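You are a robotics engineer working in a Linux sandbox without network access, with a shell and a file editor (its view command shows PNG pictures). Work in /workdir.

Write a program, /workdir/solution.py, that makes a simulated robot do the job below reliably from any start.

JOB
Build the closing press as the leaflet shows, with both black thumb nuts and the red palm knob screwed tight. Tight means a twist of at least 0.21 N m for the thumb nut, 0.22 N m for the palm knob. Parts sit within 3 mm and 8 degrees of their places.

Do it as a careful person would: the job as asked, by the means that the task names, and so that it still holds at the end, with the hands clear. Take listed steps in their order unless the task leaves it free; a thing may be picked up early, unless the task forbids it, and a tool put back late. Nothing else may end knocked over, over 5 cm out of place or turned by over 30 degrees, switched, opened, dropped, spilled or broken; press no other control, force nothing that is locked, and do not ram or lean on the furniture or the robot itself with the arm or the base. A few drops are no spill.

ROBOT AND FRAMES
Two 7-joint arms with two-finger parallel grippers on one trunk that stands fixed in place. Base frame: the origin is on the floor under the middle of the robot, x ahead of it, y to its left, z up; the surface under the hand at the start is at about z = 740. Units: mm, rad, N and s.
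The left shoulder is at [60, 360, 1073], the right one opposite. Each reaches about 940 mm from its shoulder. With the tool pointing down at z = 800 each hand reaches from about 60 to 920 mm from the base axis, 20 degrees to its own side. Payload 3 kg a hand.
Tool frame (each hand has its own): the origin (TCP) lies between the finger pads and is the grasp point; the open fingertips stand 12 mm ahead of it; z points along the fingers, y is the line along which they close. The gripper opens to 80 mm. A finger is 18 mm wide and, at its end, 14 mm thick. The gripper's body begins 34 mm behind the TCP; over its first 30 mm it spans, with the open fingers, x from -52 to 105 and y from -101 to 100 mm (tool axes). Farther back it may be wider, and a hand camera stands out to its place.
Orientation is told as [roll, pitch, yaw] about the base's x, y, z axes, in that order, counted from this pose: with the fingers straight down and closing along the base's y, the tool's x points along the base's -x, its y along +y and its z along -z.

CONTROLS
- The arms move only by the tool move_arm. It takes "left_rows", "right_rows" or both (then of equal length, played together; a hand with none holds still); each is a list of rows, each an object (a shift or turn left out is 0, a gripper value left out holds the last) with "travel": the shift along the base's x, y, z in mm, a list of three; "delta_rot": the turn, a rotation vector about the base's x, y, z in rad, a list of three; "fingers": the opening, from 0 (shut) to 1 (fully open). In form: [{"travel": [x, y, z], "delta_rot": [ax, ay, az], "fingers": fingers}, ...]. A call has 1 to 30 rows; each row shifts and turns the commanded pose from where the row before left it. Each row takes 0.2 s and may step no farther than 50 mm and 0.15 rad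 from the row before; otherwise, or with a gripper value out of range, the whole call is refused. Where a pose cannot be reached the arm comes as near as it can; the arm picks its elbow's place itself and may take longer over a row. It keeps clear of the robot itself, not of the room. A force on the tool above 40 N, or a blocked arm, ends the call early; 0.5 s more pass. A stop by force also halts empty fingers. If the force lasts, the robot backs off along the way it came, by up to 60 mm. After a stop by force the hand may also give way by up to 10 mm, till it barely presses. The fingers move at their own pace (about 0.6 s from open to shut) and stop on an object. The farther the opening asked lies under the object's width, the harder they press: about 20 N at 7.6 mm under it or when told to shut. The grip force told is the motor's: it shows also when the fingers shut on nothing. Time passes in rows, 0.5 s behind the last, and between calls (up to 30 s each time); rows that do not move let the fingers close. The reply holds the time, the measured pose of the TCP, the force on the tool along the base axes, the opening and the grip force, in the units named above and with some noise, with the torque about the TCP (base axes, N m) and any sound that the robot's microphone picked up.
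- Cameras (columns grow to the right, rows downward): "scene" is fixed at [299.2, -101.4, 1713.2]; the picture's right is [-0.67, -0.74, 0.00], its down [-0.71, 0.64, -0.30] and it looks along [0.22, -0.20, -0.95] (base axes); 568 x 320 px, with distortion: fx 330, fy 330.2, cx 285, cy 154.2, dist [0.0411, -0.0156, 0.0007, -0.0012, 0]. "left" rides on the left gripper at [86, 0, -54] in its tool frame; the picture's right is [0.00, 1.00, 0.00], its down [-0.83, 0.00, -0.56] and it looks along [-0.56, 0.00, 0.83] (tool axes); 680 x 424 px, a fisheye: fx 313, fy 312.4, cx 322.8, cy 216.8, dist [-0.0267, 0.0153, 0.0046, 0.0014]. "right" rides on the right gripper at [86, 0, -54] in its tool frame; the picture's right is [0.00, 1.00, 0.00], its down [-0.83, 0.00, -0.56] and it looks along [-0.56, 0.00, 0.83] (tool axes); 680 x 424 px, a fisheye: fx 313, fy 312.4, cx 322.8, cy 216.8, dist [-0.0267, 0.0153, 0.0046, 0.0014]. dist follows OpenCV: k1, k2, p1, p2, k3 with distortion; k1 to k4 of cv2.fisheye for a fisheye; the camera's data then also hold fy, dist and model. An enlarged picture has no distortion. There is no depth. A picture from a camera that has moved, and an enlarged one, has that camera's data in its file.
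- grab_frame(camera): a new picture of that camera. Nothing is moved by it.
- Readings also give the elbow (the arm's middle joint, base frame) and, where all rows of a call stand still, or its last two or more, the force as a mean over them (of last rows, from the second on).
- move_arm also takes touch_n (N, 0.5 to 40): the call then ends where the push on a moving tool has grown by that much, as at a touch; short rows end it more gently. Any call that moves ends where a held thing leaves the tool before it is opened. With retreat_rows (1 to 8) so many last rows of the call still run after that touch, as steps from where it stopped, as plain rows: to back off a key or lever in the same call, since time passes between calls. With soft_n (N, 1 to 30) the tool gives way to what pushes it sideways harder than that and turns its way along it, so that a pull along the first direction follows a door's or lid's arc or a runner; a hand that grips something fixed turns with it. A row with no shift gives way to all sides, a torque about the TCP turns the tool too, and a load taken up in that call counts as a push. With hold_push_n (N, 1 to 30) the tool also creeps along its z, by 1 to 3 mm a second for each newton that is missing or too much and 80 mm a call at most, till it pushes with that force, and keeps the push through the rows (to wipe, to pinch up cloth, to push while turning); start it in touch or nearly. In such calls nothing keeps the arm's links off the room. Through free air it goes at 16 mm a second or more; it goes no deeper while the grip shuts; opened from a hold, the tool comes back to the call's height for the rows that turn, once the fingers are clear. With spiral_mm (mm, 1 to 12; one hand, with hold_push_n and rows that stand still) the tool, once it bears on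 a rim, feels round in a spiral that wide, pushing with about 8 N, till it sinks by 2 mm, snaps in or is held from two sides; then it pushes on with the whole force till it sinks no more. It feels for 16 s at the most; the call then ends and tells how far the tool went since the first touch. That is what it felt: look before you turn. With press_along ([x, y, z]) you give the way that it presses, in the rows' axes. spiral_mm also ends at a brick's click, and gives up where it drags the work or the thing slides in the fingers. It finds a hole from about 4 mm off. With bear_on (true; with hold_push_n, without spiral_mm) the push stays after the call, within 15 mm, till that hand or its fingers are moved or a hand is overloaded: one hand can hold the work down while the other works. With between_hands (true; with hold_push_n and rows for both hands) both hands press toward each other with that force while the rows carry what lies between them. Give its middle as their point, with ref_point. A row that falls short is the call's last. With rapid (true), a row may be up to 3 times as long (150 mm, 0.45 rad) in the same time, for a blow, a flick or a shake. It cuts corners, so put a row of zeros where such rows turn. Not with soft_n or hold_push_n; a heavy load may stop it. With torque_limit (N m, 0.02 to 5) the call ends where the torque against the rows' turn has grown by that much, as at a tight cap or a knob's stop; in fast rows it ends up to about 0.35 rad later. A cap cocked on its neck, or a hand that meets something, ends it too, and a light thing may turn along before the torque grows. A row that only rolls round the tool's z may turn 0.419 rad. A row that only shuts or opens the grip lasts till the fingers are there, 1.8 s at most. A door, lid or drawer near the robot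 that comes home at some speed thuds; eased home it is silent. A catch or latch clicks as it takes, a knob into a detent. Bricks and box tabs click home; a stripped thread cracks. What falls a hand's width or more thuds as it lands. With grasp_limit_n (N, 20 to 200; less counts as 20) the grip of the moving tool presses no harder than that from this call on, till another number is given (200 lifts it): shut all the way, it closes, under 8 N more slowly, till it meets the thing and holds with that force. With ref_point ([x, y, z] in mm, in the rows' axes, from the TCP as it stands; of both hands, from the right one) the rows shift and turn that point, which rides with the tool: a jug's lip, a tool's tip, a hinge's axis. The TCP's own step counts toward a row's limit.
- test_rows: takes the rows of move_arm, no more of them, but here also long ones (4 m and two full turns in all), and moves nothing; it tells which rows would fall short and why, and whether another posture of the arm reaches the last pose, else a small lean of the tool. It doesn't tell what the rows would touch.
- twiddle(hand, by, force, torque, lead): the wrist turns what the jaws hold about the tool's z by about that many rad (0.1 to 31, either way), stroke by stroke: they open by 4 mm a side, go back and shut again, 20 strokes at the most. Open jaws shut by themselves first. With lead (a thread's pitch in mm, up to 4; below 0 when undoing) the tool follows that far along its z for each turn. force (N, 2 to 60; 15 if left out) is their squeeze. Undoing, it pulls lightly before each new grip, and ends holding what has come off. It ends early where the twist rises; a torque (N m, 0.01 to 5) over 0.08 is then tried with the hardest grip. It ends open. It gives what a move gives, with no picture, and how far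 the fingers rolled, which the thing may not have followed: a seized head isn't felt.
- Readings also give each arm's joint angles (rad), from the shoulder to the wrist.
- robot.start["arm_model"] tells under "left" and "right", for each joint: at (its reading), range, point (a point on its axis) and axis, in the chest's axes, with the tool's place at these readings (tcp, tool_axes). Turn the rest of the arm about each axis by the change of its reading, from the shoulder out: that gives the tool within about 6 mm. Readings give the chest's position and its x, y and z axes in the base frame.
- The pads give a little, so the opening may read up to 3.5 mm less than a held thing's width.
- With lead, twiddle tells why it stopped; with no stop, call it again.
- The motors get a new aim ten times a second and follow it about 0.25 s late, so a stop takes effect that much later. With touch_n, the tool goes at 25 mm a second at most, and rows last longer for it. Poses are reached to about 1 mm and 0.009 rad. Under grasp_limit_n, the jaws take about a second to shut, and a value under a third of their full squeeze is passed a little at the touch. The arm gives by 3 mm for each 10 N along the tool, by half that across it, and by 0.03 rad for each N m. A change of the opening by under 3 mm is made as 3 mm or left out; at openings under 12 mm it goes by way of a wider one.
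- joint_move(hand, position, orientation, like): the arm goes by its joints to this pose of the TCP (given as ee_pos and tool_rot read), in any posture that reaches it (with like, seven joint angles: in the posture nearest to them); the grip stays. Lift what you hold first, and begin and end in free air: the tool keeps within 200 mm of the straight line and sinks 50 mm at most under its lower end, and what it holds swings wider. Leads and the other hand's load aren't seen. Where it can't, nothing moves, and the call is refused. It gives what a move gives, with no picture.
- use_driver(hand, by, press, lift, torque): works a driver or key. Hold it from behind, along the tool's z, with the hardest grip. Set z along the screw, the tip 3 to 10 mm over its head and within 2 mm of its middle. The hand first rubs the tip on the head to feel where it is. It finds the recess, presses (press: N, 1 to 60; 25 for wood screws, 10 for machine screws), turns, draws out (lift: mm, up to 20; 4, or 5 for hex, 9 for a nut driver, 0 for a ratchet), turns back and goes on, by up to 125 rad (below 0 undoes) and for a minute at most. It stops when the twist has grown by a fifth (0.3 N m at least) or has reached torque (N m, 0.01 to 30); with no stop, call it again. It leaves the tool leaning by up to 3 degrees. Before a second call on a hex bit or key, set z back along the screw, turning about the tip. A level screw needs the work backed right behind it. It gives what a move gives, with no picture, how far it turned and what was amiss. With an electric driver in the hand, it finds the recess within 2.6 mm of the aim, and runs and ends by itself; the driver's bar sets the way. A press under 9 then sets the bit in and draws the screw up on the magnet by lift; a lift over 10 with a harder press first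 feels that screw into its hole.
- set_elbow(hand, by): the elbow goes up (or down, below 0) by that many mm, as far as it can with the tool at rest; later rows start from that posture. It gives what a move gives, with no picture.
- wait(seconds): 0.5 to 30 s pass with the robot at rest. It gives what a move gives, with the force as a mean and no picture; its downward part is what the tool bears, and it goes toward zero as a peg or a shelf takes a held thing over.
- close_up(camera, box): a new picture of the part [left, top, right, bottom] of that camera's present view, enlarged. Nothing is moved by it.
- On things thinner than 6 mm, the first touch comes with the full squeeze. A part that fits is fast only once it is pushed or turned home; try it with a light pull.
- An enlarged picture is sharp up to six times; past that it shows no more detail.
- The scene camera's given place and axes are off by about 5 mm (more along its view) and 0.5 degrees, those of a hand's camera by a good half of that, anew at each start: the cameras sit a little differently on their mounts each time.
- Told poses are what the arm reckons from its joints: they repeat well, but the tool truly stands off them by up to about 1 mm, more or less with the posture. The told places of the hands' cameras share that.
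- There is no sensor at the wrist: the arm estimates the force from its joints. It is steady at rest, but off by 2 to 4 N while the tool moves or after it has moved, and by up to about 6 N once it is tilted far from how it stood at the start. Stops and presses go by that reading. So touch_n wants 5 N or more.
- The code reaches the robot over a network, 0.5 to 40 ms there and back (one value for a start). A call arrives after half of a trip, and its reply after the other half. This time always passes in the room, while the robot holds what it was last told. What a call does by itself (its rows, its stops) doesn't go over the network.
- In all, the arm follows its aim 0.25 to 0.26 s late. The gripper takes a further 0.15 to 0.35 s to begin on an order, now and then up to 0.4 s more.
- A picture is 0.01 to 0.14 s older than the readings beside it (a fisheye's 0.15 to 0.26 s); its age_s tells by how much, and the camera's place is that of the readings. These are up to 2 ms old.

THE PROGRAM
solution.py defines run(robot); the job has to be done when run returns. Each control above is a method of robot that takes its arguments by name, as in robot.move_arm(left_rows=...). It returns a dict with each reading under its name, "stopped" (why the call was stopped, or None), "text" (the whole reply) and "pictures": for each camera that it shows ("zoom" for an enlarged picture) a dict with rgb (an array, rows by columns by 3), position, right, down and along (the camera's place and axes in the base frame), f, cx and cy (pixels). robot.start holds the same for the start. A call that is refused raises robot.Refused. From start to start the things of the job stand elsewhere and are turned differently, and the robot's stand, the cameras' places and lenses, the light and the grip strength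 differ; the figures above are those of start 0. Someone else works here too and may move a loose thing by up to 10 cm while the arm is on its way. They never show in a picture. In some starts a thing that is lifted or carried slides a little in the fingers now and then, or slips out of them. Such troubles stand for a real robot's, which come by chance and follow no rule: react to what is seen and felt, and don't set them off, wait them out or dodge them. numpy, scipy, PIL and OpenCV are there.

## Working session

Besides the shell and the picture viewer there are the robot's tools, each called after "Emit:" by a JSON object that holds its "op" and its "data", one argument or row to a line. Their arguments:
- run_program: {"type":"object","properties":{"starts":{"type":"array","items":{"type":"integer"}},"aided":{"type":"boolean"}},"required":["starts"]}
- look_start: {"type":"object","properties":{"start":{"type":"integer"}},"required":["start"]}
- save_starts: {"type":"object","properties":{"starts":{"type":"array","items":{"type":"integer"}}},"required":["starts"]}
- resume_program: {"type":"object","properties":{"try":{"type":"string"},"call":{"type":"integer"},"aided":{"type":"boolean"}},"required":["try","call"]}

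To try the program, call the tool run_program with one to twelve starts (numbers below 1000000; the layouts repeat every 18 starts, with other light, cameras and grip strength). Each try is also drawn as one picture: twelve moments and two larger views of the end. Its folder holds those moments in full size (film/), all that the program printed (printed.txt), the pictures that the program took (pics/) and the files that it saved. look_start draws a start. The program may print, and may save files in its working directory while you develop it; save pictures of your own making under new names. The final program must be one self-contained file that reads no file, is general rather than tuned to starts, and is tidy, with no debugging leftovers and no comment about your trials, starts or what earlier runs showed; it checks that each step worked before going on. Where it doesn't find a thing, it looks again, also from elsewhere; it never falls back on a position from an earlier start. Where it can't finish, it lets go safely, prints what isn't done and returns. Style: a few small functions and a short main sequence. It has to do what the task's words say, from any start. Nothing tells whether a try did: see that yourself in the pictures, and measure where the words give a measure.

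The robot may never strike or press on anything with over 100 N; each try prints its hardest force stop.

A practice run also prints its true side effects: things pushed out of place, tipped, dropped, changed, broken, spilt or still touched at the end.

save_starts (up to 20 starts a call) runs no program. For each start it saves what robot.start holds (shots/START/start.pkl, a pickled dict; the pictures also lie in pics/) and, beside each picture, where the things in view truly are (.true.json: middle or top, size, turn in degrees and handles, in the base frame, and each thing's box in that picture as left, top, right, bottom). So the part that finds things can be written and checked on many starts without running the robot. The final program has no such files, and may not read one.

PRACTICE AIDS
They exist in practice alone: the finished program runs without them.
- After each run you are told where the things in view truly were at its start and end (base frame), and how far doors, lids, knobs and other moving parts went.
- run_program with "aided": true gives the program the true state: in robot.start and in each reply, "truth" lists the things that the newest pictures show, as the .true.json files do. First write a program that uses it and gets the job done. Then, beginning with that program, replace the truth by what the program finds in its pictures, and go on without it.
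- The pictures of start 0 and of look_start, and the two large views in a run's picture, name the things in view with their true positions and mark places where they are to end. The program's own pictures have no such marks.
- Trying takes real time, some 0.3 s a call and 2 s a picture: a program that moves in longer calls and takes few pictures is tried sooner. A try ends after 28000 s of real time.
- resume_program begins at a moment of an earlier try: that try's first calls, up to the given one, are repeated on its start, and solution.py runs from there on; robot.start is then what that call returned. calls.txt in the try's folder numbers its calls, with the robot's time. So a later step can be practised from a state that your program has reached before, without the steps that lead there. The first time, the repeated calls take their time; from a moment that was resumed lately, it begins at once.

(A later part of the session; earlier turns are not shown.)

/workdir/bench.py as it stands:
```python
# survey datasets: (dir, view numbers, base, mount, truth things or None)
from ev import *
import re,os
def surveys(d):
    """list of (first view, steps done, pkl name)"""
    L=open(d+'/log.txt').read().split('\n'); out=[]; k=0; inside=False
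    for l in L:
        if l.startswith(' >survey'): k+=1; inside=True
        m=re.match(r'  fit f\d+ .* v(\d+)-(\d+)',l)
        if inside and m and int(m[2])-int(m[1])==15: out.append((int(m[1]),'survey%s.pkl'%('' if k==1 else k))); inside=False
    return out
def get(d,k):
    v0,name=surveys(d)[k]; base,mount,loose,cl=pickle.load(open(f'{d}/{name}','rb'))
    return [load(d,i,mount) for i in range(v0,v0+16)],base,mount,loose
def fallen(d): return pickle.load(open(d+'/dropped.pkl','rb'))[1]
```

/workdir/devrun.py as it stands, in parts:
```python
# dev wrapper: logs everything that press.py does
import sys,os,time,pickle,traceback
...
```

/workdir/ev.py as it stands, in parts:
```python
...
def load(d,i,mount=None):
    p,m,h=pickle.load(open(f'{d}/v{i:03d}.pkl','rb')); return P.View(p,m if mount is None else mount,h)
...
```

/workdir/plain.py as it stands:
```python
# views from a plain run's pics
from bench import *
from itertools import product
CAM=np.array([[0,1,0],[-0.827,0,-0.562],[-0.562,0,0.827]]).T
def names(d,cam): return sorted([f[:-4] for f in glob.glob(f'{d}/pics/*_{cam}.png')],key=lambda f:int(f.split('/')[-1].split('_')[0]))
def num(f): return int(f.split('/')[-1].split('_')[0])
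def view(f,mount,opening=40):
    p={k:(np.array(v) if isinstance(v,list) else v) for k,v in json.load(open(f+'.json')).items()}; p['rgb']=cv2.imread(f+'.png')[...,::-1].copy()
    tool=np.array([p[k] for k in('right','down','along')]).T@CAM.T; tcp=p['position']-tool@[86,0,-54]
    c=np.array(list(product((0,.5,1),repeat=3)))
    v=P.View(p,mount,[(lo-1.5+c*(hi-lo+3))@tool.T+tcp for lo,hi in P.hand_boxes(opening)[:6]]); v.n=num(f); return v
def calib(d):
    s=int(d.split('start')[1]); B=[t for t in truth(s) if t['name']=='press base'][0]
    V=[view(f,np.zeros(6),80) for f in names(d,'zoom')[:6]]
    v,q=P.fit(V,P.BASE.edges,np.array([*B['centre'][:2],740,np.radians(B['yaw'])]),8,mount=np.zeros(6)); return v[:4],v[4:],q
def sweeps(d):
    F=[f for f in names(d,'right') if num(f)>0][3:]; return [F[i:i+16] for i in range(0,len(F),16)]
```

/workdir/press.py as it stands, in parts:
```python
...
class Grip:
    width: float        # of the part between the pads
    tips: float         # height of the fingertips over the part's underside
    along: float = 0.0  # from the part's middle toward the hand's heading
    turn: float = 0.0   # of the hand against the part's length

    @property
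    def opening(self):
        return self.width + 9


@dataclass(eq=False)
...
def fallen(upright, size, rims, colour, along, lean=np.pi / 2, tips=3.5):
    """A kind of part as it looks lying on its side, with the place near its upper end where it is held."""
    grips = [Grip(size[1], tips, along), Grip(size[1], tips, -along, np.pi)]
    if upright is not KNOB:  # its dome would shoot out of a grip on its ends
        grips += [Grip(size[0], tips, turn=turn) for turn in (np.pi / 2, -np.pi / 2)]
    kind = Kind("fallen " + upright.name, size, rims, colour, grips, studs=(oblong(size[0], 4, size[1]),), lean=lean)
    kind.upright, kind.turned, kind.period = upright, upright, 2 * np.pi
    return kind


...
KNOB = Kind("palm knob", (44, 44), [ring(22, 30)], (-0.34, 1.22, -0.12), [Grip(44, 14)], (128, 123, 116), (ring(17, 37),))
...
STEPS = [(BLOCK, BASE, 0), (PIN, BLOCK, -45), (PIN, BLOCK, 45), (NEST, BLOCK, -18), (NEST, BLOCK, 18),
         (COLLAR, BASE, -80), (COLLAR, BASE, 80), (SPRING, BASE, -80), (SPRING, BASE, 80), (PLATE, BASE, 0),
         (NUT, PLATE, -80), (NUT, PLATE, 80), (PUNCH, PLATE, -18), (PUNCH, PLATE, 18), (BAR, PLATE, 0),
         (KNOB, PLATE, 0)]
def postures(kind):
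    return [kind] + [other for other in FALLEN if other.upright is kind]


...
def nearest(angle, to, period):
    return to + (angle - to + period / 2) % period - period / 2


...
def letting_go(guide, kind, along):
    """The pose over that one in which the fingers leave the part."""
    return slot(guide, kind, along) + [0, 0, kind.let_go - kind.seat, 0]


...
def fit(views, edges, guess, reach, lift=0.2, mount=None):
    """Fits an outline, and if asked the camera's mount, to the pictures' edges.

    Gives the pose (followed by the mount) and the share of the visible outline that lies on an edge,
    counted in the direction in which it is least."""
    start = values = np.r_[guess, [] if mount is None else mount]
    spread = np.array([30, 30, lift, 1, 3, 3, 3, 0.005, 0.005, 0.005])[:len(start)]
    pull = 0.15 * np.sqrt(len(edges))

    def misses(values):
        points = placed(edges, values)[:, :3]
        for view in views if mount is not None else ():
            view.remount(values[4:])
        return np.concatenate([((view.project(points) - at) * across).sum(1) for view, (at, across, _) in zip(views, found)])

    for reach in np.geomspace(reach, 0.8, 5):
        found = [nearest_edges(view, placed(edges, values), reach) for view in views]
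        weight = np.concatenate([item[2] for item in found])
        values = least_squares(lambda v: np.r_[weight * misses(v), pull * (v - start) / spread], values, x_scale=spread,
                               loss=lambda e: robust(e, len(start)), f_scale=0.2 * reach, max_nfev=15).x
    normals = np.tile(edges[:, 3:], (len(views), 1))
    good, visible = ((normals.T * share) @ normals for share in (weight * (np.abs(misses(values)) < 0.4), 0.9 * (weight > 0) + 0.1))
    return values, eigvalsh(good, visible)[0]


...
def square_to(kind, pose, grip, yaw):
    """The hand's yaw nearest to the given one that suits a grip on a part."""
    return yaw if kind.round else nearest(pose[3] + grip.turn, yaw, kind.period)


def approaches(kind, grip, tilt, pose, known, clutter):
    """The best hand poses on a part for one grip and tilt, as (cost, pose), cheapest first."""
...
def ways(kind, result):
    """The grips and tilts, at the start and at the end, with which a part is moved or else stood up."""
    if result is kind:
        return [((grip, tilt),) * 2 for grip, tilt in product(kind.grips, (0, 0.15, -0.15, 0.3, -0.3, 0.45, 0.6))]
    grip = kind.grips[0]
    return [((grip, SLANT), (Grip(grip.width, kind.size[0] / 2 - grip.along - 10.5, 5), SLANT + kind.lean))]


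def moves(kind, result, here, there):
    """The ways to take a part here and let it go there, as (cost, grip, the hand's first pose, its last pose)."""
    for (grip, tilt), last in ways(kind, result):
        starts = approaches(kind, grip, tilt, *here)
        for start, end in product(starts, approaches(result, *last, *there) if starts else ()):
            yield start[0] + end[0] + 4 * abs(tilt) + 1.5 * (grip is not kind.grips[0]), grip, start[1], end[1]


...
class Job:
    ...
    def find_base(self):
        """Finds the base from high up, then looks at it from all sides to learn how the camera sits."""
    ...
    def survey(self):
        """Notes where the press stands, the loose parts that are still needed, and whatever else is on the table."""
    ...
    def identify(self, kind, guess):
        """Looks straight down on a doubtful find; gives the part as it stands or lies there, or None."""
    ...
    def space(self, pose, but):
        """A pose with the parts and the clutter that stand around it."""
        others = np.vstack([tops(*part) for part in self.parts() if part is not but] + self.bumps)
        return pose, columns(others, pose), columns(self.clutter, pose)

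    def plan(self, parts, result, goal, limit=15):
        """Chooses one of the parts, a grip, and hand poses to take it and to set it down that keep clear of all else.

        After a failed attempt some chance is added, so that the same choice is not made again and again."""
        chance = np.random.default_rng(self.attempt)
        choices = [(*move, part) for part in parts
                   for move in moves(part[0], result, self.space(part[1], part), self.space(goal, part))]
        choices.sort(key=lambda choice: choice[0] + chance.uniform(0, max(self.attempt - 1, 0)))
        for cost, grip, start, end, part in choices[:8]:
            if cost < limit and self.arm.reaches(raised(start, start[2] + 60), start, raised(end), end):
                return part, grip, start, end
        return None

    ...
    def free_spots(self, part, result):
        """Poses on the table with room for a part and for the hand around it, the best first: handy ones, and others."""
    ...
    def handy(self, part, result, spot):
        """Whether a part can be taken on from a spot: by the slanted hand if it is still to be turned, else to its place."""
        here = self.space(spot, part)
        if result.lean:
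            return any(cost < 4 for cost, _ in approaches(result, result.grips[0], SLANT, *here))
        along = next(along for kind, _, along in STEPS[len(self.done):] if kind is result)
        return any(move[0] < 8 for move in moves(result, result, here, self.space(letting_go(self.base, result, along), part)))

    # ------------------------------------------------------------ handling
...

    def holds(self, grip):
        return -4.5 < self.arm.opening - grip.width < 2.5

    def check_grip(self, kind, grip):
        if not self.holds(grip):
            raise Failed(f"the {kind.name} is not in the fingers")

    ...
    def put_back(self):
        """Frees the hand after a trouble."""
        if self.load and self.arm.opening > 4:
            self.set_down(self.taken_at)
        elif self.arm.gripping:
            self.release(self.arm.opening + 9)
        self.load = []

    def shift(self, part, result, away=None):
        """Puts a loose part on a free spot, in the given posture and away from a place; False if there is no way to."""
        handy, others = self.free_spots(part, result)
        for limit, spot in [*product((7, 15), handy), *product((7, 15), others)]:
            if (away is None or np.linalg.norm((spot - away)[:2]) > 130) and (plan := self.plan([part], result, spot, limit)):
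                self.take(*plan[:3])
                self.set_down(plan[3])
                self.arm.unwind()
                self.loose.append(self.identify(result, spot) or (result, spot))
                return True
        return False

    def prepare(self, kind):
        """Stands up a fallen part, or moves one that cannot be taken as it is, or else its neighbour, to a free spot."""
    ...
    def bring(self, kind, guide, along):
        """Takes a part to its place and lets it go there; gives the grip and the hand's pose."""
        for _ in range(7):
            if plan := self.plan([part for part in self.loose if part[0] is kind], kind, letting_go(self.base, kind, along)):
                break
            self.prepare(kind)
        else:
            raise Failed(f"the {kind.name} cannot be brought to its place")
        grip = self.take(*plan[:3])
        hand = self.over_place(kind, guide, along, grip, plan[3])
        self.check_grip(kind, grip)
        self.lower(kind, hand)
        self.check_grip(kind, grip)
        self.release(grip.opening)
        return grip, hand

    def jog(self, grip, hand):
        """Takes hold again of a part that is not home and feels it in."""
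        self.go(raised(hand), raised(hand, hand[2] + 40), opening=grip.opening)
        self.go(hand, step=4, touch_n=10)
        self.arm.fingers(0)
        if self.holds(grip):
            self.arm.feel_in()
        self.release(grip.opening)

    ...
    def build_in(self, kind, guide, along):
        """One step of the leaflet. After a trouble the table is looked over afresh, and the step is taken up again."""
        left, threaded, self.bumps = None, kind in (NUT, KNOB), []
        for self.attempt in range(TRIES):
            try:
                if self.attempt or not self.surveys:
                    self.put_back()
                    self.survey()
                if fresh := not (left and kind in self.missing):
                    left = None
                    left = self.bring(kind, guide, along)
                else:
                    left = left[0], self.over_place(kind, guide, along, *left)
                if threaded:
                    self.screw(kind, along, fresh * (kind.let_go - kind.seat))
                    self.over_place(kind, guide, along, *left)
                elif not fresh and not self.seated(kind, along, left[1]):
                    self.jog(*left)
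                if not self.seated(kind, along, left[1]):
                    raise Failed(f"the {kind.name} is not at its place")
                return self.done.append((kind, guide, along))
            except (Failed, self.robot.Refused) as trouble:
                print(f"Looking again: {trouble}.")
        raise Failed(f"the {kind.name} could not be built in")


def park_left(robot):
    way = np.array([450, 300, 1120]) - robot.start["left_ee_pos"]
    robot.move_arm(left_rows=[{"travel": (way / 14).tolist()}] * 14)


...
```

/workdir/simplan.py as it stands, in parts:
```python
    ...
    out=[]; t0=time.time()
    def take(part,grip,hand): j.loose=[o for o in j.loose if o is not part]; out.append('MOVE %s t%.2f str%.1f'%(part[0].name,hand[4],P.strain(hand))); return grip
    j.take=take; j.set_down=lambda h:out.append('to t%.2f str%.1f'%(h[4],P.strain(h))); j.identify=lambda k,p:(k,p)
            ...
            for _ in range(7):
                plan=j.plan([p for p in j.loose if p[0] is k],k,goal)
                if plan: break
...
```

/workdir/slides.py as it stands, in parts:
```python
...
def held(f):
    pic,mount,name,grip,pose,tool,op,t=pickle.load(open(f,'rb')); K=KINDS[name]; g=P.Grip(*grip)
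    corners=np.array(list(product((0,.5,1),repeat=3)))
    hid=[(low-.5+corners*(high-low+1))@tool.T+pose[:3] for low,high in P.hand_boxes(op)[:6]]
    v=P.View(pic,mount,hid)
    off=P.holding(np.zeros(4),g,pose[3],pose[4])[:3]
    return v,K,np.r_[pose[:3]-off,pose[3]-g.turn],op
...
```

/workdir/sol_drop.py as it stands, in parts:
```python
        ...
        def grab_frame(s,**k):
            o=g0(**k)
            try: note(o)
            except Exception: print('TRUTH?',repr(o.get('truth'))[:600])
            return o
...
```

```bash
cd /workdir; cat runs/024_start190/printed.txt | cut -c1-200 | head -30; sed -n '440,520p' runs/024_start190/calls.txt | cut -c1-130
```

```text
Looking again: the locating pin is not in the fingers.
Looking again: the lock nest is no longer where it was.
Looking again: the return spring is not in the fingers.
Looking again: the return spring cannot be reached.
Looking again: the return spring cannot be reached.
Looking again: the return spring cannot be reached.
Looking again: the return spring cannot be reached.
Looking again: the return spring cannot be reached.
Looking again: the return spring cannot be reached.
Looking again: the return spring cannot be reached.
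Looking again: the return spring cannot be reached.
Stopped: the return spring could not be built in. Not done: return spring, ram plate, thumb nut, thumb nut, punch, punch, keeper bar, palm knob.
440 717.3 s grab_frame
441 719.2 s move_arm
442 719.2 s grab_frame
443 721.0 s move_arm
444 721.0 s grab_frame
445 722.5 s move_arm
446 722.5 s grab_frame
447 724.4 s move_arm
448 724.4 s grab_frame
449 726.0 s move_arm
450 726.0 s grab_frame
451 728.1 s move_arm
452 728.1 s grab_frame
453 729.6 s move_arm
454 729.6 s grab_frame
455 731.8 s move_arm
456 731.8 s grab_frame
457 733.7 s move_arm
458 733.7 s grab_frame
459 735.5 s move_arm
460 735.5 s grab_frame
461 769.1 s move_arm
462 769.2 s close_up
463 770.9 s move_arm
464 770.9 s close_up
465 773.2 s move_arm
466 773.2 s close_up
467 774.9 s move_arm
468 774.9 s close_up
469 776.8 s move_arm
470 776.8 s close_up
471 779.0 s move_arm
472 779.0 s close_up
473 782.5 s move_arm
474 782.5 s close_up
475 783.7 s move_arm
476 787.4 s move_arm
477 788.2 s joint_move
478 808.4 s move_arm
479 809.5 s move_arm
480 810.2 s joint_move
481 814.1 s move_arm
482 814.1 s grab_frame
483 816.2 s move_arm
484 816.2 s grab_frame
485 818.4 s move_arm
486 818.4 s grab_frame
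487 819.7 s move_arm
488 819.7 s grab_frame
489 821.8 s move_arm
490 821.8 s grab_frame
491 823.1 s move_arm
492 823.1 s grab_frame
493 825.1 s move_arm
494 825.1 s grab_frame
495 826.8 s move_arm
496 826.8 s grab_frame
497 828.3 s move_arm
498 828.4 s grab_frame
499 830.4 s move_arm
500 830.4 s grab_frame
501 832.0 s move_arm
502 832.0 s grab_frame
503 834.1 s move_arm
504 834.1 s grab_frame
505 835.6 s move_arm
506 835.6 s grab_frame
507 837.8 s move_arm
508 837.8 s grab_frame
509 839.7 s move_arm
510 839.7 s grab_frame
511 841.4 s move_arm
512 841.4 s grab_frame
513 875.9 s move_arm
514 875.9 s close_up
515 878.1 s move_arm
516 878.1 s close_up
517 880.2 s move_arm
518 880.2 s close_up
519 881.9 s move_arm
520 881.9 s close_up
```

```bash
cd /workdir
python3 - <<'E'
s=open('press.py').read()
def rep(a,b):
    global s
    assert s.count(a)==1,a
    s=s.replace(a,b)
rep('''    turn: float = 0.0   # of the hand against the part's length

    @property
    def opening(self):
        return self.width + 9
''','''    turn: float = 0.0   # of the hand against the part's length
    skew: float = 0.0   # a further turn, which the closing fingers take out by swinging the part round

    @property
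    def opening(self):
        return self.width + 9 + 32 * abs(self.skew)
''')
rep('''    """A kind of part as it looks lying on its side, with the place near its upper end where it is held."""
    grips = [Grip(size[1], tips, along), Grip(size[1], tips, -along, np.pi)]
    if upright is not KNOB:  # its dome would shoot out of a grip on its ends
        grips += [Grip(size[0], tips, turn=turn) for turn in (np.pi / 2, -np.pi / 2)]
''','''    """A kind of part as it looks lying on its side.

    Its first grip, near its upper end, stands it up; the others only fetch it out of a tight corner."""
    grips = [Grip(size[1], tips, along), Grip(size[1], tips, -along, np.pi)]
    grips += [Grip(size[1], tips, *way) for way in product((0, -8, 8), (0, np.pi), (0, -0.3, 0.3, -0.6, 0.6))]
    if upright is not KNOB:  # its dome would shoot out of a grip on its ends
        grips += [Grip(size[0], tips, *way) for way in product((0, -5, 5), (np.pi / 2, -np.pi / 2), (0, -0.3, 0.3))]
''')
rep('''nearest(pose[3] + grip.turn, yaw, kind.period)''','''nearest(pose[3] + grip.turn + grip.skew, yaw, kind.period)''')
rep('''        return [((grip, tilt),) * 2 for grip, tilt in product(kind.grips, (0, 0.15, -0.15, 0.3, -0.3, 0.45, 0.6))]
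''','''        tilts = (0, 0.15, -0.15, 0.3, -0.3, 0.45, 0.6)
        return [((grip, tilt), (replace(grip, skew=0), tilt)) for grip, tilt in product(kind.grips, tilts)]
''')
rep('''def moves(kind, result, here, there):
    """The ways to take a part here and let it go there, as (cost, grip, the hand's first pose, its last pose)."""
    for (grip, tilt), last in ways(kind, result):
        starts = approaches(kind, grip, tilt, *here)
        for start, end in product(starts, approaches(result, *last, *there) if starts else ()):
            yield start[0] + end[0] + 4 * abs(tilt) + 1.5 * (grip is not kind.grips[0]), grip, start[1], end[1]
''','''def takings(kind, result, here):
    """The best of those ways that have room at the start, as (approaches, grip, the grip and tilt at the end)."""
    found = []
    for (grip, tilt), last in ways(kind, result):
        extra = 4 * abs(tilt) + 3 * abs(grip.skew) + 1.5 * (grip is not kind.grips[0])
        if starts := approaches(kind, grip, tilt, *here):
            found.append(([(cost + extra, hand) for cost, hand in starts], grip, last))
    return sorted(found, key=lambda way: way[0][0][0])[:40]


def moves(options, result, there):
    """Those with which the part can be let go there, as (cost, grip, the hand's first pose, its last pose)."""
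    for starts, grip, last in options:
        for start, end in product(starts, approaches(result, *last, *there)):
            yield start[0] + end[0], grip, start[1], end[1]
''')
rep('''    def plan(self, parts, result, goal, limit=15):
''','''    def options(self, parts, result):
        """The parts that there is room to take, each with the ways to do so."""
        return [(part, found) for part in parts if (found := takings(part[0], result, self.space(part[1], part)))]

    def plan(self, options, result, goal, limit=15):
''')
rep('''        choices = [(*move, part) for part in parts
                   for move in moves(part[0], result, self.space(part[1], part), self.space(goal, part))]
''','''        choices = [(*move, part) for part, found in options for move in moves(found, result, self.space(goal, part))]
''')
rep('''        return any(move[0] < 8 for move in moves(result, result, here, self.space(letting_go(self.base, result, along), part)))
''','''        there = self.space(letting_go(self.base, result, along), part)
        return any(move[0] < 8 for move in moves(takings(result, result, here), result, there))
''')
rep('''    def holds(self, grip):
        return -4.5 < self.arm.opening - grip.width < 2.5

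    def check_grip(self, kind, grip):
        if not self.holds(grip):
''','''    def holds(self, kind, grip):
        """Whether the opening fits the grip; a fallen part that is only being moved may be held anyhow."""
        if kind.lean and grip is not kind.grips[0]:
            return self.arm.opening > 4
        return -4.5 < self.arm.opening - grip.width < 2.5

    def check_grip(self, kind, grip):
        if not self.holds(kind, grip):
''')
rep('''        handy, others = self.free_spots(part, result)
''','''        if not (options := self.options([part], result)):
            return False
        handy, others = self.free_spots(part, result)
''')
rep('''(plan := self.plan([part], result, spot, limit))''','''(plan := self.plan(options, result, spot, limit))''')
rep('''            if plan := self.plan([part for part in self.loose if part[0] is kind], kind, letting_go(self.base, kind, along)):
''','''            options = self.options([part for part in self.loose if part[0] is kind], kind)
            if plan := self.plan(options, kind, letting_go(self.base, kind, along)):
''')
rep('''    def jog(self, grip, hand):''','''    def jog(self, kind, grip, hand):''')
rep('''        if self.holds(grip):
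''','''        if self.holds(kind, grip):
''')
rep('''self.jog(*left)''','''self.jog(kind, *left)''')
open('press.py','w').write(s)
E
sed -e 's/plan=j.plan(\[p for p in j.loose if p\[0\] is k\],k,goal)/plan=j.plan(j.options([p for p in j.loose if p[0] is k],k),k,goal)/' -e "s/'MOVE %s t%.2f str%.1f'%(part\[0\].name,hand\[4\],P.strain(hand))/'MOVE %s t%.2f str%.1f g(%.0f %.0f %.1f %.1f)'%(part[0].name,hand[4],P.strain(hand),grip.width,grip.along,grip.turn,grip.skew)/" simplan.py > simplan2.py
head -12 ev.py
cat > t6.py <<'E'
from plain import *
import time
np.set_printoptions(precision=2,suppress=True,linewidth=200)
d='runs/024_start190'; base0,mount,q=calib(d)
base,loose,clutter,bench=pickle.load(open('t5.pkl','rb'))
pickle.dump((base,mount,bench),open('st190.pkl','wb'))
K={k.name:k for k in [s[0] for s in P.STEPS]+P.FALLEN}
class A:
    def reaches(s,*p): return True
    def unwind(s): pass
for att in (1,2,3):
    j=P.Job.__new__(P.Job); j.arm=A(); j.base=base; j.done=P.STEPS[:8]; j.bumps=[]; j.attempt=att; j.surveys=3; j.clutter=clutter; j.bench=bench
    j.loose=[(K[n],p) for n,p in loose]
    def take(part,grip,hand): j.loose=[o for o in j.loose if o is not part]; print('MOVE',part[0].name,part[1],grip,hand); return grip
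    j.take=take; j.set_down=lambda h:print('  to',h); j.identify=lambda k,p:(k,p)
    for _ in range(7):
        t=time.time()
        plan=j.plan(j.options([p for p in j.loose if p[0] is P.SPRING],P.SPRING),P.SPRING,P.letting_go(base,P.SPRING,80))
        if plan: print('OK',plan[2]); break
        j.prepare(P.SPRING); print('  %.0fs'%(time.time()-t))
E
timeout 280 python3 t6.py
```

```text
import sys,glob,importlib
from data import *
import press as P
KINDS={k.name:k for k,_,_ in P.STEPS}
def load(d,i,mount=None):
    p,m,h=pickle.load(open(f'{d}/v{i:03d}.pkl','rb')); return P.View(p,m if mount is None else mount,h)
def report(s,base,loose):
    T=truth(s); B=[t for t in T if t['name']=='press base'][0]; out=[]; worst=0
    for name,p in loose:
        c=[np.hypot(*(p[:2]-t['centre'][:2])) for t in T if t['name']==name]
        if name=='palm knob': out.append('knob %s'%p[:2]); continue
        if min(c)>4: out.append('BAD %s %s'%(name,p[:2]))
MOVE fallen return spring [ 519.08 -194.11  740.      2.66] Grip(width=35, tips=3.5, along=5, turn=-1.5707963267948966, skew=0.3) [ 519.96 -189.19  755.5     1.39    0.  ]
  to [ 571.28 -181.66  755.5     2.41    0.  ]
  4s
MOVE fallen return spring [ 575.   -185.    740.      3.98] Grip(width=21.6, tips=3.5, along=-14, turn=0.0, skew=0.0) [ 584.36 -174.59  756.34    3.98   -0.55]
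  to [ 414.98 -559.5   771.53    0.1     1.02]
  24s
OK [ 410.   -560.    771.      0.85    0.  ]
MOVE fallen return spring [ 519.08 -194.11  740.      2.66] Grip(width=35, tips=3.5, along=5, turn=-1.5707963267948966, skew=0.3) [ 519.96 -189.19  755.5     1.39    0.  ]
  to [ 571.28 -181.66  755.5     2.41    0.  ]
  5s
MOVE fallen return spring [ 575.   -185.    740.      3.98] Grip(width=21.6, tips=3.5, along=-14, turn=0.0, skew=0.0) [ 584.36 -174.59  756.34    3.98   -0.55]
  to [ 414.98 -559.5   771.53    0.1     1.02]
  25s
OK [ 410. -560.  771.    1.    0.]
MOVE fallen return spring [ 519.08 -194.11  740.      2.66] Grip(width=35, tips=3.5, along=5, turn=-1.5707963267948966, skew=0.3) [ 519.96 -189.19  755.5     1.39    0.  ]
  to [ 571.28 -181.66  755.5     2.41    0.  ]
  5s
MOVE fallen return spring [ 575.   -185.    740.      3.98] Grip(width=21.6, tips=3.5, along=-14, turn=0.0, skew=0.0) [ 584.36 -174.59  756.34    3.98   -0.55]
  to [ 414.98 -559.5   771.53    0.1     1.02]
  25s
OK [ 410.   -560.    771.      0.85    0.  ]
```

```bash
cd /workdir; cat > sol_skew.py <<'E'
# dev harness: skewed grips on lying parts / resume of 024_start190
import sys,os,pickle,time,traceback; sys.path.insert(0,'/workdir'); sys.dont_write_bytecode=True
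import press as P, numpy as np, copy
np.set_printoptions(precision=2,suppress=True,linewidth=200)
S=int(os.getcwd().split('start')[-1].split('/')[0])
LOG=open('log.txt','w')
def log(*a): print(*a,file=LOG,flush=True)
def spy():
    t0=P.Job.take
    def take(j,part,grip,hand):
        try: return t0(j,part,grip,hand)
        finally: log(' take',part[0].name,part[1][[0,1,3]],'w%.0f a%.0f turn%.1f skew%.1f'%(grip.width,grip.along,grip.turn,grip.skew),'tilt %.2f'%hand[4],'opening',j.arm.opening)
    P.Job.take=take
    i0=P.Job.identify
    def ident(j,k,g):
        o=i0(j,k,g); log('   ident',k.name,'->',o and (o[0].name,(o[1]-g)[[0,1,3]])); return o
    P.Job.identify=ident
def run(robot):
    T=time.time(); spy(); job=P.Job(robot)
    if robot.start['time_s']>100:
        job.base,job.mount,job.bench=pickle.load(open('/workdir/st190.pkl','rb')); job.done=P.STEPS[:8]
        job.lens=robot.grab_frame(camera='right')['pictures']['right']
        job.build_in(*P.STEPS[8]); print('done'); return
    kind={162:P.SPRING,163:P.COLLAR,164:P.PIN,165:P.NEST,166:P.SPRING,167:P.PUNCH}[S]
    P.park_left(robot); job.find_base(); job.survey()
    k=copy.copy(kind); k.lean=1.5; k.grips=[P.Grip(kind.size[1],kind.top-18,0)]
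    lying=P.postures(kind)[-1]; w0=P.ways
    P.ways=lambda a,b:[((k.grips[0],P.SLANT),(P.Grip(kind.size[1],4,-8),P.SLANT+1.5))]
    for part in [p for p in job.loose if p[0] is kind]:
        job.loose=[o for o in job.loose if o is not part]+[(k,part[1])]
        if job.shift(job.loose[-1],lying): break
        job.loose[-1]=part
    W=[(0,8,.6),(0,-8,-.3),(1,5,.3),(0,0,-.6),(1,0,-.3),(0,8,0)]
    if S==166: W=[(1,5,.3),(1,-5,-.3),(1,0,.3),(0,8,-.6),(1,5,0),(0,8,.3)]
    for end,al,sk in W:
        if time.time()-T>600: break
        part=job.loose[-1]
        if not part[0].lean: log('upright'); break
        P.ways=lambda a,b:[w for w in w0(a,b) if (abs(abs(w[0][0].turn)-1.57)<.1)==end and w[0][0].along==al and w[0][0].skew==sk]
        try:
            if not job.shift(part,part[0]): log('no way',end,al,sk)
        except P.Failed as e:
            log('FAILED',e); job.put_back(); job.arm.unwind(); o=job.identify(*part)
            if not o: break
            job.loose=[p for p in job.loose if p is not part]+[o]
E
sed -i 's/job=P.Job(robot)$/robot.start.setdefault("pictures",{}); robot.start["pictures"].setdefault("right",None); job=P.Job(robot)/' sol_skew.py
cp sol_skew.py solution.py
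(for s in 0 1 2 3 4 5 6 7 8 9 10 11 12 13 14 15 16 17; do timeout 200 python3 simplan2.py $s; done > sp_new.txt 2>&1 &) 
```

```text
(no output)
```

Emit:
{"op": "run_program", "data": {
  "starts": [162,163,164,165,166,167]
}}

```text
start 162: the program ran to its end; ended at 345 s after 168 calls; force stops 0; side effects: none; picture: runs/025_start162/film.png
truly, at the start (base frame, mm): press base middle [545.0, -340.0, 796.0], turned -90.0 degrees; die block middle [428.0, -335.0, 748.0], turned -89.0 degrees; ram plate middle [675.0, -393.0, 762.0], turned 68.0 degrees; keeper bar middle [453.0, -503.0, 745.0], turned 58.0 degrees; lock nest middle [607.0, -119.0, 753.0], turned -95.0 degrees; locating pin middle [363.0, -259.0, 759.0], turned 102.0 degrees; punch middle [432.0, -240.0, 762.0], turned -140.0 degrees; stop collar middle [448.0, -55.0, 754.0], turned -39.0 degrees; return spring middle [673.0, -556.0, 758.0], turned 37.0 degrees; lock nest middle [376.0, -212.0, 753.0], turned 76.0 degrees; locating pin middle [377.0, -468.0, 759.0], turned -27.0 degrees; punch middle [644.0, -128.0, 762.0], turned 6.0 degrees; stop collar middle [703.0, -220.0, 754.0], turned -42.0 degrees; return spring middle [368.0, -535.0, 758.0], turned 134.0 degrees; thumb nut middle [552.0, -491.0, 748.0], turned -154.0 degrees; thumb nut middle [592.0, -573.0, 748.0], turned 82.0 degrees
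truly, at the end (base frame, mm): press base middle [545.0, -340.0, 796.0], turned -90.0 degrees; die block middle [428.0, -335.0, 748.0], turned -89.0 degrees; ram plate middle [675.0, -393.0, 762.0], turned 68.0 degrees; keeper bar middle [453.0, -503.0, 745.0], turned 58.0 degrees; lock nest middle [607.0, -119.0, 753.0], turned -95.0 degrees; locating pin middle [363.0, -259.0, 759.0], turned 102.0 degrees; punch middle [432.0, -240.0, 762.0], turned -140.0 degrees; stop collar middle [448.0, -55.0, 754.0], turned -39.0 degrees; return spring middle [530.0, -544.0, 750.0], turned -135.0 degrees; lock nest middle [376.0, -212.0, 753.0], turned 76.0 degrees; locating pin middle [377.0, -468.0, 759.0], turned -27.0 degrees; punch middle [644.0, -128.0, 762.0], turned 6.0 degrees; stop collar middle [703.0, -220.0, 754.0], turned -42.0 degrees; return spring middle [368.0, -535.0, 758.0], turned 134.0 degrees; thumb nut middle [552.0, -491.0, 748.0], turned -154.0 degrees; thumb nut middle [592.0, -573.0, 748.0], turned 82.0 degrees

start 163: the program ran to its end; ended at 313 s after 142 calls; force stops 0; side effects: none; picture: runs/025_start163/film.png
truly, at the start (base frame, mm): press base middle [495.0, -390.0, 796.0], turned -90.0 degrees; die block middle [375.0, -435.0, 748.0], turned 4.0 degrees; ram plate middle [639.0, -410.0, 762.0], turned -92.0 degrees; keeper bar middle [408.0, -575.0, 745.0], turned -85.0 degrees; lock nest middle [358.0, -342.0, 753.0], turned -179.0 degrees; locating pin middle [400.0, -326.0, 759.0], turned -9.0 degrees; punch middle [331.0, -101.0, 762.0], turned -9.0 degrees; stop collar middle [616.0, -214.0, 754.0], turned 10.0 degrees; return spring middle [507.0, -641.0, 758.0], turned 3.0 degrees; lock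 nest middle [479.0, -168.0, 753.0], turned 63.0 degrees; locating pin middle [413.0, -106.0, 759.0], turned 37.0 degrees; punch middle [396.0, -290.0, 762.0], turned -67.0 degrees; stop collar middle [504.0, -556.0, 754.0], turned 87.0 degrees; return spring middle [724.0, -578.0, 758.0], turned 68.0 degrees; thumb nut middle [328.0, -295.0, 748.0], turned 155.0 degrees; thumb nut middle [576.0, -543.0, 748.0], turned 57.0 degrees
truly, at the end (base frame, mm): press base middle [495.0, -390.0, 796.0], turned -90.0 degrees; die block middle [375.0, -435.0, 748.0], turned 4.0 degrees; ram plate middle [639.0, -410.0, 762.0], turned -92.0 degrees; keeper bar middle [408.0, -575.0, 745.0], turned -85.0 degrees; lock nest middle [358.0, -342.0, 753.0], turned -179.0 degrees; locating pin middle [400.0, -326.0, 759.0], turned -9.0 degrees; punch middle [331.0, -101.0, 762.0], turned -9.0 degrees; stop collar middle [649.0, -197.0, 750.0], turned 135.0 degrees; return spring middle [507.0, -641.0, 758.0], turned 3.0 degrees; lock nest middle [479.0, -168.0, 753.0], turned 63.0 degrees; locating pin middle [413.0, -106.0, 759.0], turned 37.0 degrees; punch middle [396.0, -290.0, 762.0], turned -67.0 degrees; stop collar middle [504.0, -556.0, 754.0], turned 87.0 degrees; return spring middle [724.0, -578.0, 758.0], turned 68.0 degrees; thumb nut middle [328.0, -295.0, 748.0], turned 155.0 degrees; thumb nut middle [576.0, -543.0, 748.0], turned 57.0 degrees

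start 164: the program ran to its end; ended at 149 s after 77 calls; force stops 0; side effects: none; picture: runs/025_start164/film.png
truly, at the start (base frame, mm): press base middle [418.0, -299.0, 796.0], turned -100.0 degrees; die block middle [264.0, -266.0, 748.0], turned -93.0 degrees; ram plate middle [547.0, -278.0, 762.0], turned -88.0 degrees; keeper bar middle [351.0, -547.0, 745.0], turned -145.0 degrees; lock nest middle [390.0, -153.0, 753.0], turned -107.0 degrees; locating pin middle [403.0, -83.0, 759.0], turned 29.0 degrees; punch middle [389.0, -24.0, 762.0], turned 18.0 degrees; stop collar middle [448.0, -104.0, 754.0], turned 100.0 degrees; return spring middle [248.0, -393.0, 758.0], turned 154.0 degrees; lock nest middle [252.0, -21.0, 753.0], turned -96.0 degrees; locating pin middle [277.0, -168.0, 759.0], turned 169.0 degrees; punch middle [512.0, -51.0, 762.0], turned -60.0 degrees; stop collar middle [512.0, -133.0, 754.0], turned -165.0 degrees; return spring middle [298.0, -393.0, 758.0], turned -29.0 degrees; thumb nut middle [502.0, -480.0, 748.0], turned 36.0 degrees; thumb nut middle [544.0, -413.0, 748.0], turned -15.0 degrees
truly, at the end (base frame, mm): press base middle [418.0, -299.0, 796.0], turned -100.0 degrees; die block middle [264.0, -266.0, 748.0], turned -93.0 degrees; ram plate middle [547.0, -278.0, 762.0], turned -88.0 degrees; keeper bar middle [351.0, -547.0, 745.0], turned -145.0 degrees; lock nest middle [390.0, -153.0, 753.0], turned -107.0 degrees; locating pin middle [427.0, -462.0, 746.0], turned 168.0 degrees; punch middle [389.0, -24.0, 762.0], turned 18.0 degrees; stop collar middle [448.0, -104.0, 754.0], turned 100.0 degrees; return spring middle [248.0, -393.0, 758.0], turned 154.0 degrees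; lock nest middle [252.0, -21.0, 753.0], turned -96.0 degrees; locating pin middle [277.0, -168.0, 759.0], turned 169.0 degrees; punch middle [512.0, -51.0, 762.0], turned -60.0 degrees; stop collar middle [512.0, -133.0, 754.0], turned -165.0 degrees; return spring middle [298.0, -393.0, 758.0], turned -29.0 degrees; thumb nut middle [502.0, -480.0, 748.0], turned 36.0 degrees; thumb nut middle [544.0, -413.0, 748.0], turned -15.0 degrees

start 165: the program ran to its end; ended at 106 s after 59 calls; force stops 0; side effects: none; picture: runs/025_start165/film.png
truly, at the start (base frame, mm): press base middle [526.0, -303.0, 796.0], turned -93.0 degrees; die block middle [358.0, -242.0, 748.0], turned -92.0 degrees; ram plate middle [642.0, -337.0, 762.0], turned -93.0 degrees; keeper bar middle [419.0, -517.0, 745.0], turned -138.0 degrees; lock nest middle [315.0, -60.0, 753.0], turned -69.0 degrees; locating pin middle [468.0, -116.0, 759.0], turned -140.0 degrees; punch middle [413.0, -311.0, 762.0], turned 1.0 degrees; stop collar middle [534.0, -129.0, 754.0], turned -91.0 degrees; return spring middle [299.0, -313.0, 758.0], turned -129.0 degrees; lock nest middle [604.0, -95.0, 753.0], turned -31.0 degrees; locating pin middle [535.0, -4.0, 759.0], turned -157.0 degrees; punch middle [408.0, -228.0, 762.0], turned 141.0 degrees; stop collar middle [636.0, -202.0, 754.0], turned -143.0 degrees; return spring middle [481.0, -472.0, 758.0], turned 60.0 degrees; thumb nut middle [387.0, -382.0, 748.0], turned -69.0 degrees; thumb nut middle [345.0, -470.0, 748.0], turned -176.0 degrees
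truly, at the end (base frame, mm): press base middle [526.0, -303.0, 796.0], turned -93.0 degrees; die block middle [358.0, -242.0, 748.0], turned -92.0 degrees; ram plate middle [642.0, -337.0, 762.0], turned -93.0 degrees; keeper bar middle [419.0, -517.0, 745.0], turned -138.0 degrees; lock nest middle [315.0, -60.0, 753.0], turned -69.0 degrees; locating pin middle [468.0, -116.0, 759.0], turned -140.0 degrees; punch middle [413.0, -311.0, 762.0], turned 1.0 degrees; stop collar middle [534.0, -129.0, 754.0], turned -91.0 degrees; return spring middle [299.0, -313.0, 758.0], turned -129.0 degrees; lock nest middle [604.0, -95.0, 753.0], turned -31.0 degrees; locating pin middle [535.0, -4.0, 759.0], turned -157.0 degrees; punch middle [408.0, -228.0, 762.0], turned 141.0 degrees; stop collar middle [636.0, -202.0, 754.0], turned -143.0 degrees; return spring middle [481.0, -472.0, 758.0], turned 60.0 degrees; thumb nut middle [387.0, -382.0, 748.0], turned -69.0 degrees; thumb nut middle [345.0, -470.0, 748.0], turned -176.0 degrees

start 166: the program ran to its end; ended at 336 s after 161 calls; force stops 0; side effects: none; picture: runs/025_start166/film.png
truly, at the start (base frame, mm): press base middle [495.0, -290.0, 796.0], turned -90.0 degrees; die block middle [353.0, -302.0, 748.0], turned -92.0 degrees; ram plate middle [621.0, -296.0, 762.0], turned -89.0 degrees; keeper bar middle [480.0, -452.0, 745.0], turned -134.0 degrees; lock nest middle [302.0, -52.0, 753.0], turned 56.0 degrees; locating pin middle [538.0, -136.0, 759.0], turned 173.0 degrees; punch middle [370.0, -178.0, 762.0], turned -21.0 degrees; stop collar middle [618.0, -125.0, 754.0], turned 30.0 degrees; return spring middle [490.0, -529.0, 758.0], turned 95.0 degrees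; lock nest middle [665.0, -295.0, 753.0], turned 90.0 degrees; locating pin middle [328.0, -134.0, 759.0], turned -154.0 degrees; punch middle [394.0, -397.0, 762.0], turned 56.0 degrees; stop collar middle [571.0, -285.0, 754.0], turned 178.0 degrees; return spring middle [418.0, -522.0, 758.0], turned 105.0 degrees; thumb nut middle [384.0, -462.0, 748.0], turned 42.0 degrees; thumb nut middle [631.0, -538.0, 748.0], turned -168.0 degrees
truly, at the end (base frame, mm): press base middle [495.0, -290.0, 796.0], turned -90.0 degrees; die block middle [353.0, -302.0, 748.0], turned -92.0 degrees; ram plate middle [621.0, -296.0, 762.0], turned -89.0 degrees; keeper bar middle [480.0, -452.0, 745.0], turned -134.0 degrees; lock nest middle [302.0, -52.0, 753.0], turned 56.0 degrees; locating pin middle [538.0, -136.0, 759.0], turned 173.0 degrees; punch middle [370.0, -178.0, 762.0], turned -21.0 degrees; stop collar middle [618.0, -125.0, 754.0], turned 30.0 degrees; return spring middle [490.0, -529.0, 758.0], turned 95.0 degrees; lock nest middle [665.0, -295.0, 753.0], turned 90.0 degrees; locating pin middle [328.0, -134.0, 759.0], turned -154.0 degrees; punch middle [394.0, -397.0, 762.0], turned 56.0 degrees; stop collar middle [571.0, -285.0, 754.0], turned 178.0 degrees; return spring middle [590.0, -372.0, 750.0], turned -3.0 degrees; thumb nut middle [384.0, -462.0, 748.0], turned 42.0 degrees; thumb nut middle [631.0, -538.0, 748.0], turned -168.0 degrees

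start 167: the program ran to its end; ended at 177 s after 89 calls; force stops 0; side effects: none; picture: runs/025_start167/film.png
truly, at the start (base frame, mm): press base middle [604.0, -320.0, 796.0], turned -98.0 degrees; die block middle [414.0, -108.0, 748.0], turned -91.0 degrees; ram plate middle [724.0, -340.0, 762.0], turned -103.0 degrees; keeper bar middle [499.0, -266.0, 745.0], turned 177.0 degrees; lock nest middle [589.0, -128.0, 753.0], turned 154.0 degrees; locating pin middle [710.0, -174.0, 759.0], turned 35.0 degrees; punch middle [424.0, -212.0, 762.0], turned -54.0 degrees; stop collar middle [487.0, -414.0, 754.0], turned 114.0 degrees; return spring middle [745.0, -506.0, 758.0], turned 149.0 degrees; lock nest middle [729.0, -129.0, 753.0], turned 86.0 degrees; locating pin middle [512.0, -323.0, 759.0], turned -122.0 degrees; punch middle [465.0, -330.0, 762.0], turned 118.0 degrees; stop collar middle [676.0, -132.0, 754.0], turned -8.0 degrees; return spring middle [472.0, -510.0, 758.0], turned -137.0 degrees; thumb nut middle [811.0, -566.0, 748.0], turned -175.0 degrees; thumb nut middle [561.0, -514.0, 748.0], turned -55.0 degrees
truly, at the end (base frame, mm): press base middle [604.0, -320.0, 796.0], turned -98.0 degrees; die block middle [414.0, -108.0, 748.0], turned -91.0 degrees; ram plate middle [724.0, -340.0, 762.0], turned -103.0 degrees; keeper bar middle [499.0, -266.0, 745.0], turned 177.0 degrees; lock nest middle [589.0, -128.0, 753.0], turned 154.0 degrees; locating pin middle [710.0, -174.0, 759.0], turned 35.0 degrees; punch middle [424.0, -212.0, 762.0], turned -54.0 degrees; stop collar middle [487.0, -414.0, 754.0], turned 114.0 degrees; return spring middle [745.0, -499.0, 758.0], turned 144.0 degrees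; lock nest middle [729.0, -129.0, 753.0], turned 86.0 degrees; locating pin middle [512.0, -323.0, 759.0], turned -122.0 degrees; punch middle [739.0, -532.0, 746.0], turned -40.0 degrees; stop collar middle [676.0, -132.0, 754.0], turned -8.0 degrees; return spring middle [472.0, -510.0, 758.0], turned -137.0 degrees; thumb nut middle [811.0, -566.0, 748.0], turned -175.0 degrees; thumb nut middle [561.0, -514.0, 748.0], turned -55.0 degrees
```

```bash
cd /workdir; cp press_024.py solution.py; for s in 162 163 164 165 166 167; do echo == $s; cat runs/025_start$s/log.txt | cut -c1-150; done; cat sp_new.txt | cut -c1-260
```

```text
== 162
   ident locating pin -> ('locating pin', array([-0.59, -0.36,  0.12]))
 take return spring [ 673.51 -556.94   -0.  ] w22 a0 turn0.0 skew0.0 tilt -0.55 opening 21.0
   ident fallen return spring -> ('fallen return spring', array([-10.38,  11.62,  -3.14]))
no way 0 8 0.6
 take fallen return spring [ 624.62 -518.38    2.36] w22 a-8 turn0.0 skew-0.3 tilt 0.00 opening 20.6
   ident fallen return spring -> ('fallen return spring', array([ 0.63, -0.38,  0.  ]))
 take fallen return spring [ 530.63 -545.38    2.36] w35 a5 turn-1.6 skew0.3 tilt 0.00 opening 35.7
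   ident fallen return spring -> ('fallen return spring', array([-3.07, -3.09, -0.06]))
 take fallen return spring [ 631.93 -533.09    2.3 ] w22 a0 turn0.0 skew-0.6 tilt 0.00 opening 20.3
   ident fallen return spring -> ('fallen return spring', array([ 0.63,  0.05, -0.02]))
 take fallen return spring [ 530.63 -544.95    2.34] w35 a0 turn-1.6 skew-0.3 tilt 0.00 opening 39.5
   ident fallen return spring -> ('fallen return spring', array([ 0.49, -0.23,  0.3 ]))
 take fallen return spring [ 635.49 -530.23    2.65] w22 a8 turn3.1 skew0.0 tilt 0.00 opening 20.3
   ident fallen return spring -> ('fallen return spring', array([0.38, 0.87, 0.  ]))
== 163
 take stop collar [ 614.89 -214.35    0.11] w22 a0 turn0.0 skew0.0 tilt -0.55 opening 21.1
   ident fallen stop collar -> ('fallen stop collar', array([-15.09, -10.35,  -3.13]))
 take fallen stop collar [ 544.91 -225.35    3.94] w22 a8 turn3.1 skew0.6 tilt 0.00 opening 21.1
   ident fallen stop collar -> ('fallen stop collar', array([ 6.72, -5.45, -3.14]))
 take fallen stop collar [ 596.72 -235.45    2.36] w22 a-8 turn3.1 skew-0.3 tilt 0.00 opening 21.2
   ident fallen stop collar -> ('fallen stop collar', array([ 1.71,  4.42, -0.02]))
 take fallen stop collar [ 591.71 -240.58    4.69] w28 a5 turn-1.6 skew0.3 tilt 0.00 opening 28.0
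   ident fallen stop collar -> ('fallen stop collar', array([-6.11,  0.94,  3.07]))
 take fallen stop collar [ 598.89 -244.06    5.43] w22 a0 turn3.1 skew-0.6 tilt 0.00 opening 0.0
FAILED the fallen stop collar is not in the fingers
   ident fallen stop collar -> None
== 164
 take locating pin [402.35 -83.23   0.34] w14 a0 turn0.0 skew0.0 tilt -0.55 opening 12.7
   ident fallen locating pin -> ('locating pin', array([-0.4 , 10.56, -4.21]))
upright
== 165
   ident return spring -> ('return spring', array([1.2 , 0.05, 0.26]))
upright
== 166
 take return spring [ 418.11 -522.36   -0.19] w22 a0 turn0.0 skew0.0 tilt -0.55 opening 21.0
   ident fallen return spring -> ('fallen return spring', array([-12.62,  11.87,  -3.14]))
 take fallen return spring [ 607.38 -443.13    2.36] w35 a5 turn-1.6 skew0.3 tilt 0.00 opening 35.8
   ident fallen return spring -> ('fallen return spring', array([-3.36, -2.1 , -0.09]))
 take fallen return spring [ 616.64 -472.1     2.26] w35 a-5 turn-1.6 skew-0.3 tilt 0.00 opening 35.6
   ident fallen return spring -> ('fallen return spring', array([3.5 , 4.75, 0.  ]))
 take fallen return spring [ 623.5  -450.25    2.36] w35 a0 turn-1.6 skew0.3 tilt 0.00 opening 39.2
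   ident fallen return spring -> ('fallen return spring', array([ 2.93, -3.48, -0.29]))
 take fallen return spring [ 622.93 -473.48    2.06] w22 a8 turn0.0 skew-0.6 tilt 0.15 opening 20.0
   ident fallen return spring -> ('fallen return spring', array([ 7.38, -3.63,  0.  ]))
 take fallen return spring [ 627.38 -458.63    2.36] w35 a5 turn-1.6 skew0.0 tilt 0.00 opening 0.0
FAILED the fallen return spring is not in the fingers
   ident fallen return spring -> None
== 167
 take punch [ 465.82 -330.41    0.22] w14 a0 turn0.0 skew0.0 tilt -0.55 opening 13.1
   ident fallen punch -> None
 take fallen punch [ 740.   -560.      4.57] w14 a8 turn3.1 skew0.6 tilt 0.15 opening 0.0
FAILED the fallen punch is not in the fingers
   ident fallen punch -> None
0 23s nest g0 t0.45 room 16/10 str 0.0/0.0; MOVE lock nest t0.00 str0.0 g(26 0 1.6 0.0); to t0.00 str0.0; nut g0 t-0.30 room 15/13 str 0.0/0.1
1 19s 
2 26s MOVE die block t0.60 str0.3 g(36 0 0.0 0.0); to t0.60 str0.0; nest g0 t0.00 room 16/7 str 0.0/0.7; spring g0 t0.45 room 10/5 str 0.0/0.0; spring g0 t0.60 room 21/6 str 0.1/0.0; plate g1 t0.00 room 36/40 str 0.0/0.0; knob g0 t0.45 room 60/99 str 0.5/0.0
3 18s spring g0 t0.45 room 37/5 str 0.0/0.0; plate g3 t0.00 room 22/48 str 0.0/0.0
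4 24s MOVE lock nest t0.00 str0.0 g(26 0 1.6 0.0); to t0.00 str0.0; nest g0 t0.30 room 19/10 str 0.0/0.0
5 21s plate g3 t0.00 room 26/48 str 0.0/0.0
6 25s plate g3 t0.00 room 34/48 str 0.0/0.0; nut g0 t-0.30 room 9/13 str 0.0/0.0
7 22s nest g0 t0.00 room 29/7 str 1.1/0.0; plate g3 t0.00 room 23/48 str 0.0/0.0; bar g1 t0.00 room 27/15 str 0.0/0.0
8 36s MOVE lock nest t0.00 str0.0 g(26 0 1.6 0.0); to t0.00 str0.0; plate g1 t0.00 room 37/40 str 0.0/0.0
9 90s plate g3 t0.00 room 42/48 str 0.0/0.0; bar g1 t0.00 room 42/15 str 0.0/0.0
10 106s block g1 t0.45 room 12/4 str 0.0/0.0; pin g0 t0.30 room 15/7 str 0.0/0.0; nest g0 t0.45 room 71/10 str 0.6/0.0; MOVE lock nest t-0.30 str0.5 g(26 0 1.6 0.0); to t-0.30 str0.0; plate g3 t0.00 room 21/48 str 0.0/0.0; punch g0 t0.45 room 51/7 str 0.0/0.0
11 28s pin g0 t0.45 room 63/7 str 0.0/0.0; nest g0 t0.45 room 11/10 str 0.0/0.0; plate g1 t0.00 room 48/40 str 0.0/0.0; punch g0 t0.30 room 15/7 str 0.0/0.0; bar g1 t0.00 room 32/15 str 0.0/0.0
12 23s block g1 t0.45 room 82/4 str 0.0/0.0; spring g0 t-0.30 room 59/4 str 0.8/0.0; bar g1 t0.00 room 41/15 str 0.0/0.0
13 21s nest g0 t0.45 room 10/10 str 0.3/0.0; plate g3 t0.00 room 12/48 str 0.0/0.0; nut g0 t-0.30 room 18/13 str 0.2/0.0
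14 23s nest g0 t0.30 room 22/10 str 0.0/0.0; plate g3 t0.00 room 24/48 str 0.0/0.0
15 21s nest g0 t0.30 room 7/10 str 0.0/0.0; plate g3 t0.00 room 21/48 str 0.0/0.0
16 26s MOVE lock nest t0.60 str0.0 g(19 0 0.0 0.0); to t0.60 str0.0; plate g4 t0.00 room 20/55 str 0.0/0.0
17 19s nest g0 t0.45 room 15/10 str 0.0/0.0; spring g0 t0.30 room 22/4 str 0.0/0.0
```

```bash
cd /workdir; tail -16 runs/025_start163/calls.txt | cut -c1-200; echo; tail -16 runs/025_start166/calls.txt | cut -c1-200; ls runs/025_start163 runs/025_start163/film; ls runs/025_start163/pics | tail -4;  ls runs/025_start166/pics | tail -4
```

```text
127 280.2 s joint_move
128 283.7 s move_arm
129 283.8 s close_up
130 285.8 s test_rows
131 287.3 s move_arm
132 288.4 s move_arm
133 295.0 s move_arm
134 298.9 s move_arm
135 300.5 s move_arm
136 302.0 s move_arm
137 303.4 s move_arm
138 304.9 s move_arm
139 308.6 s move_arm
140 309.6 s joint_move
141 313.3 s move_arm
142 313.3 s close_up

146 306.0 s joint_move
147 309.1 s move_arm
148 309.1 s close_up
149 309.9 s test_rows
150 311.8 s move_arm
151 312.9 s move_arm
152 319.5 s move_arm
153 323.4 s move_arm
154 325.0 s move_arm
155 327.0 s move_arm
156 328.1 s move_arm
157 329.4 s move_arm
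158 331.8 s move_arm
159 332.6 s joint_move
160 335.7 s move_arm
161 335.7 s close_up
runs/025_start163:
calls.txt
film
film.png
log.txt
pics
printed.txt
solution.py

runs/025_start163/film:
00_0s.png
01_18s.png
02_35s.png
03_53s.png
04_99s.png
05_116s.png
06_138s.png
07_159s.png
08_191s.png
09_234s.png
10_268s.png
11_313s.png
156_zoom.json
156_zoom.png
170_zoom.json
170_zoom.png
177_zoom.json
177_zoom.png
192_zoom.json
192_zoom.png
```

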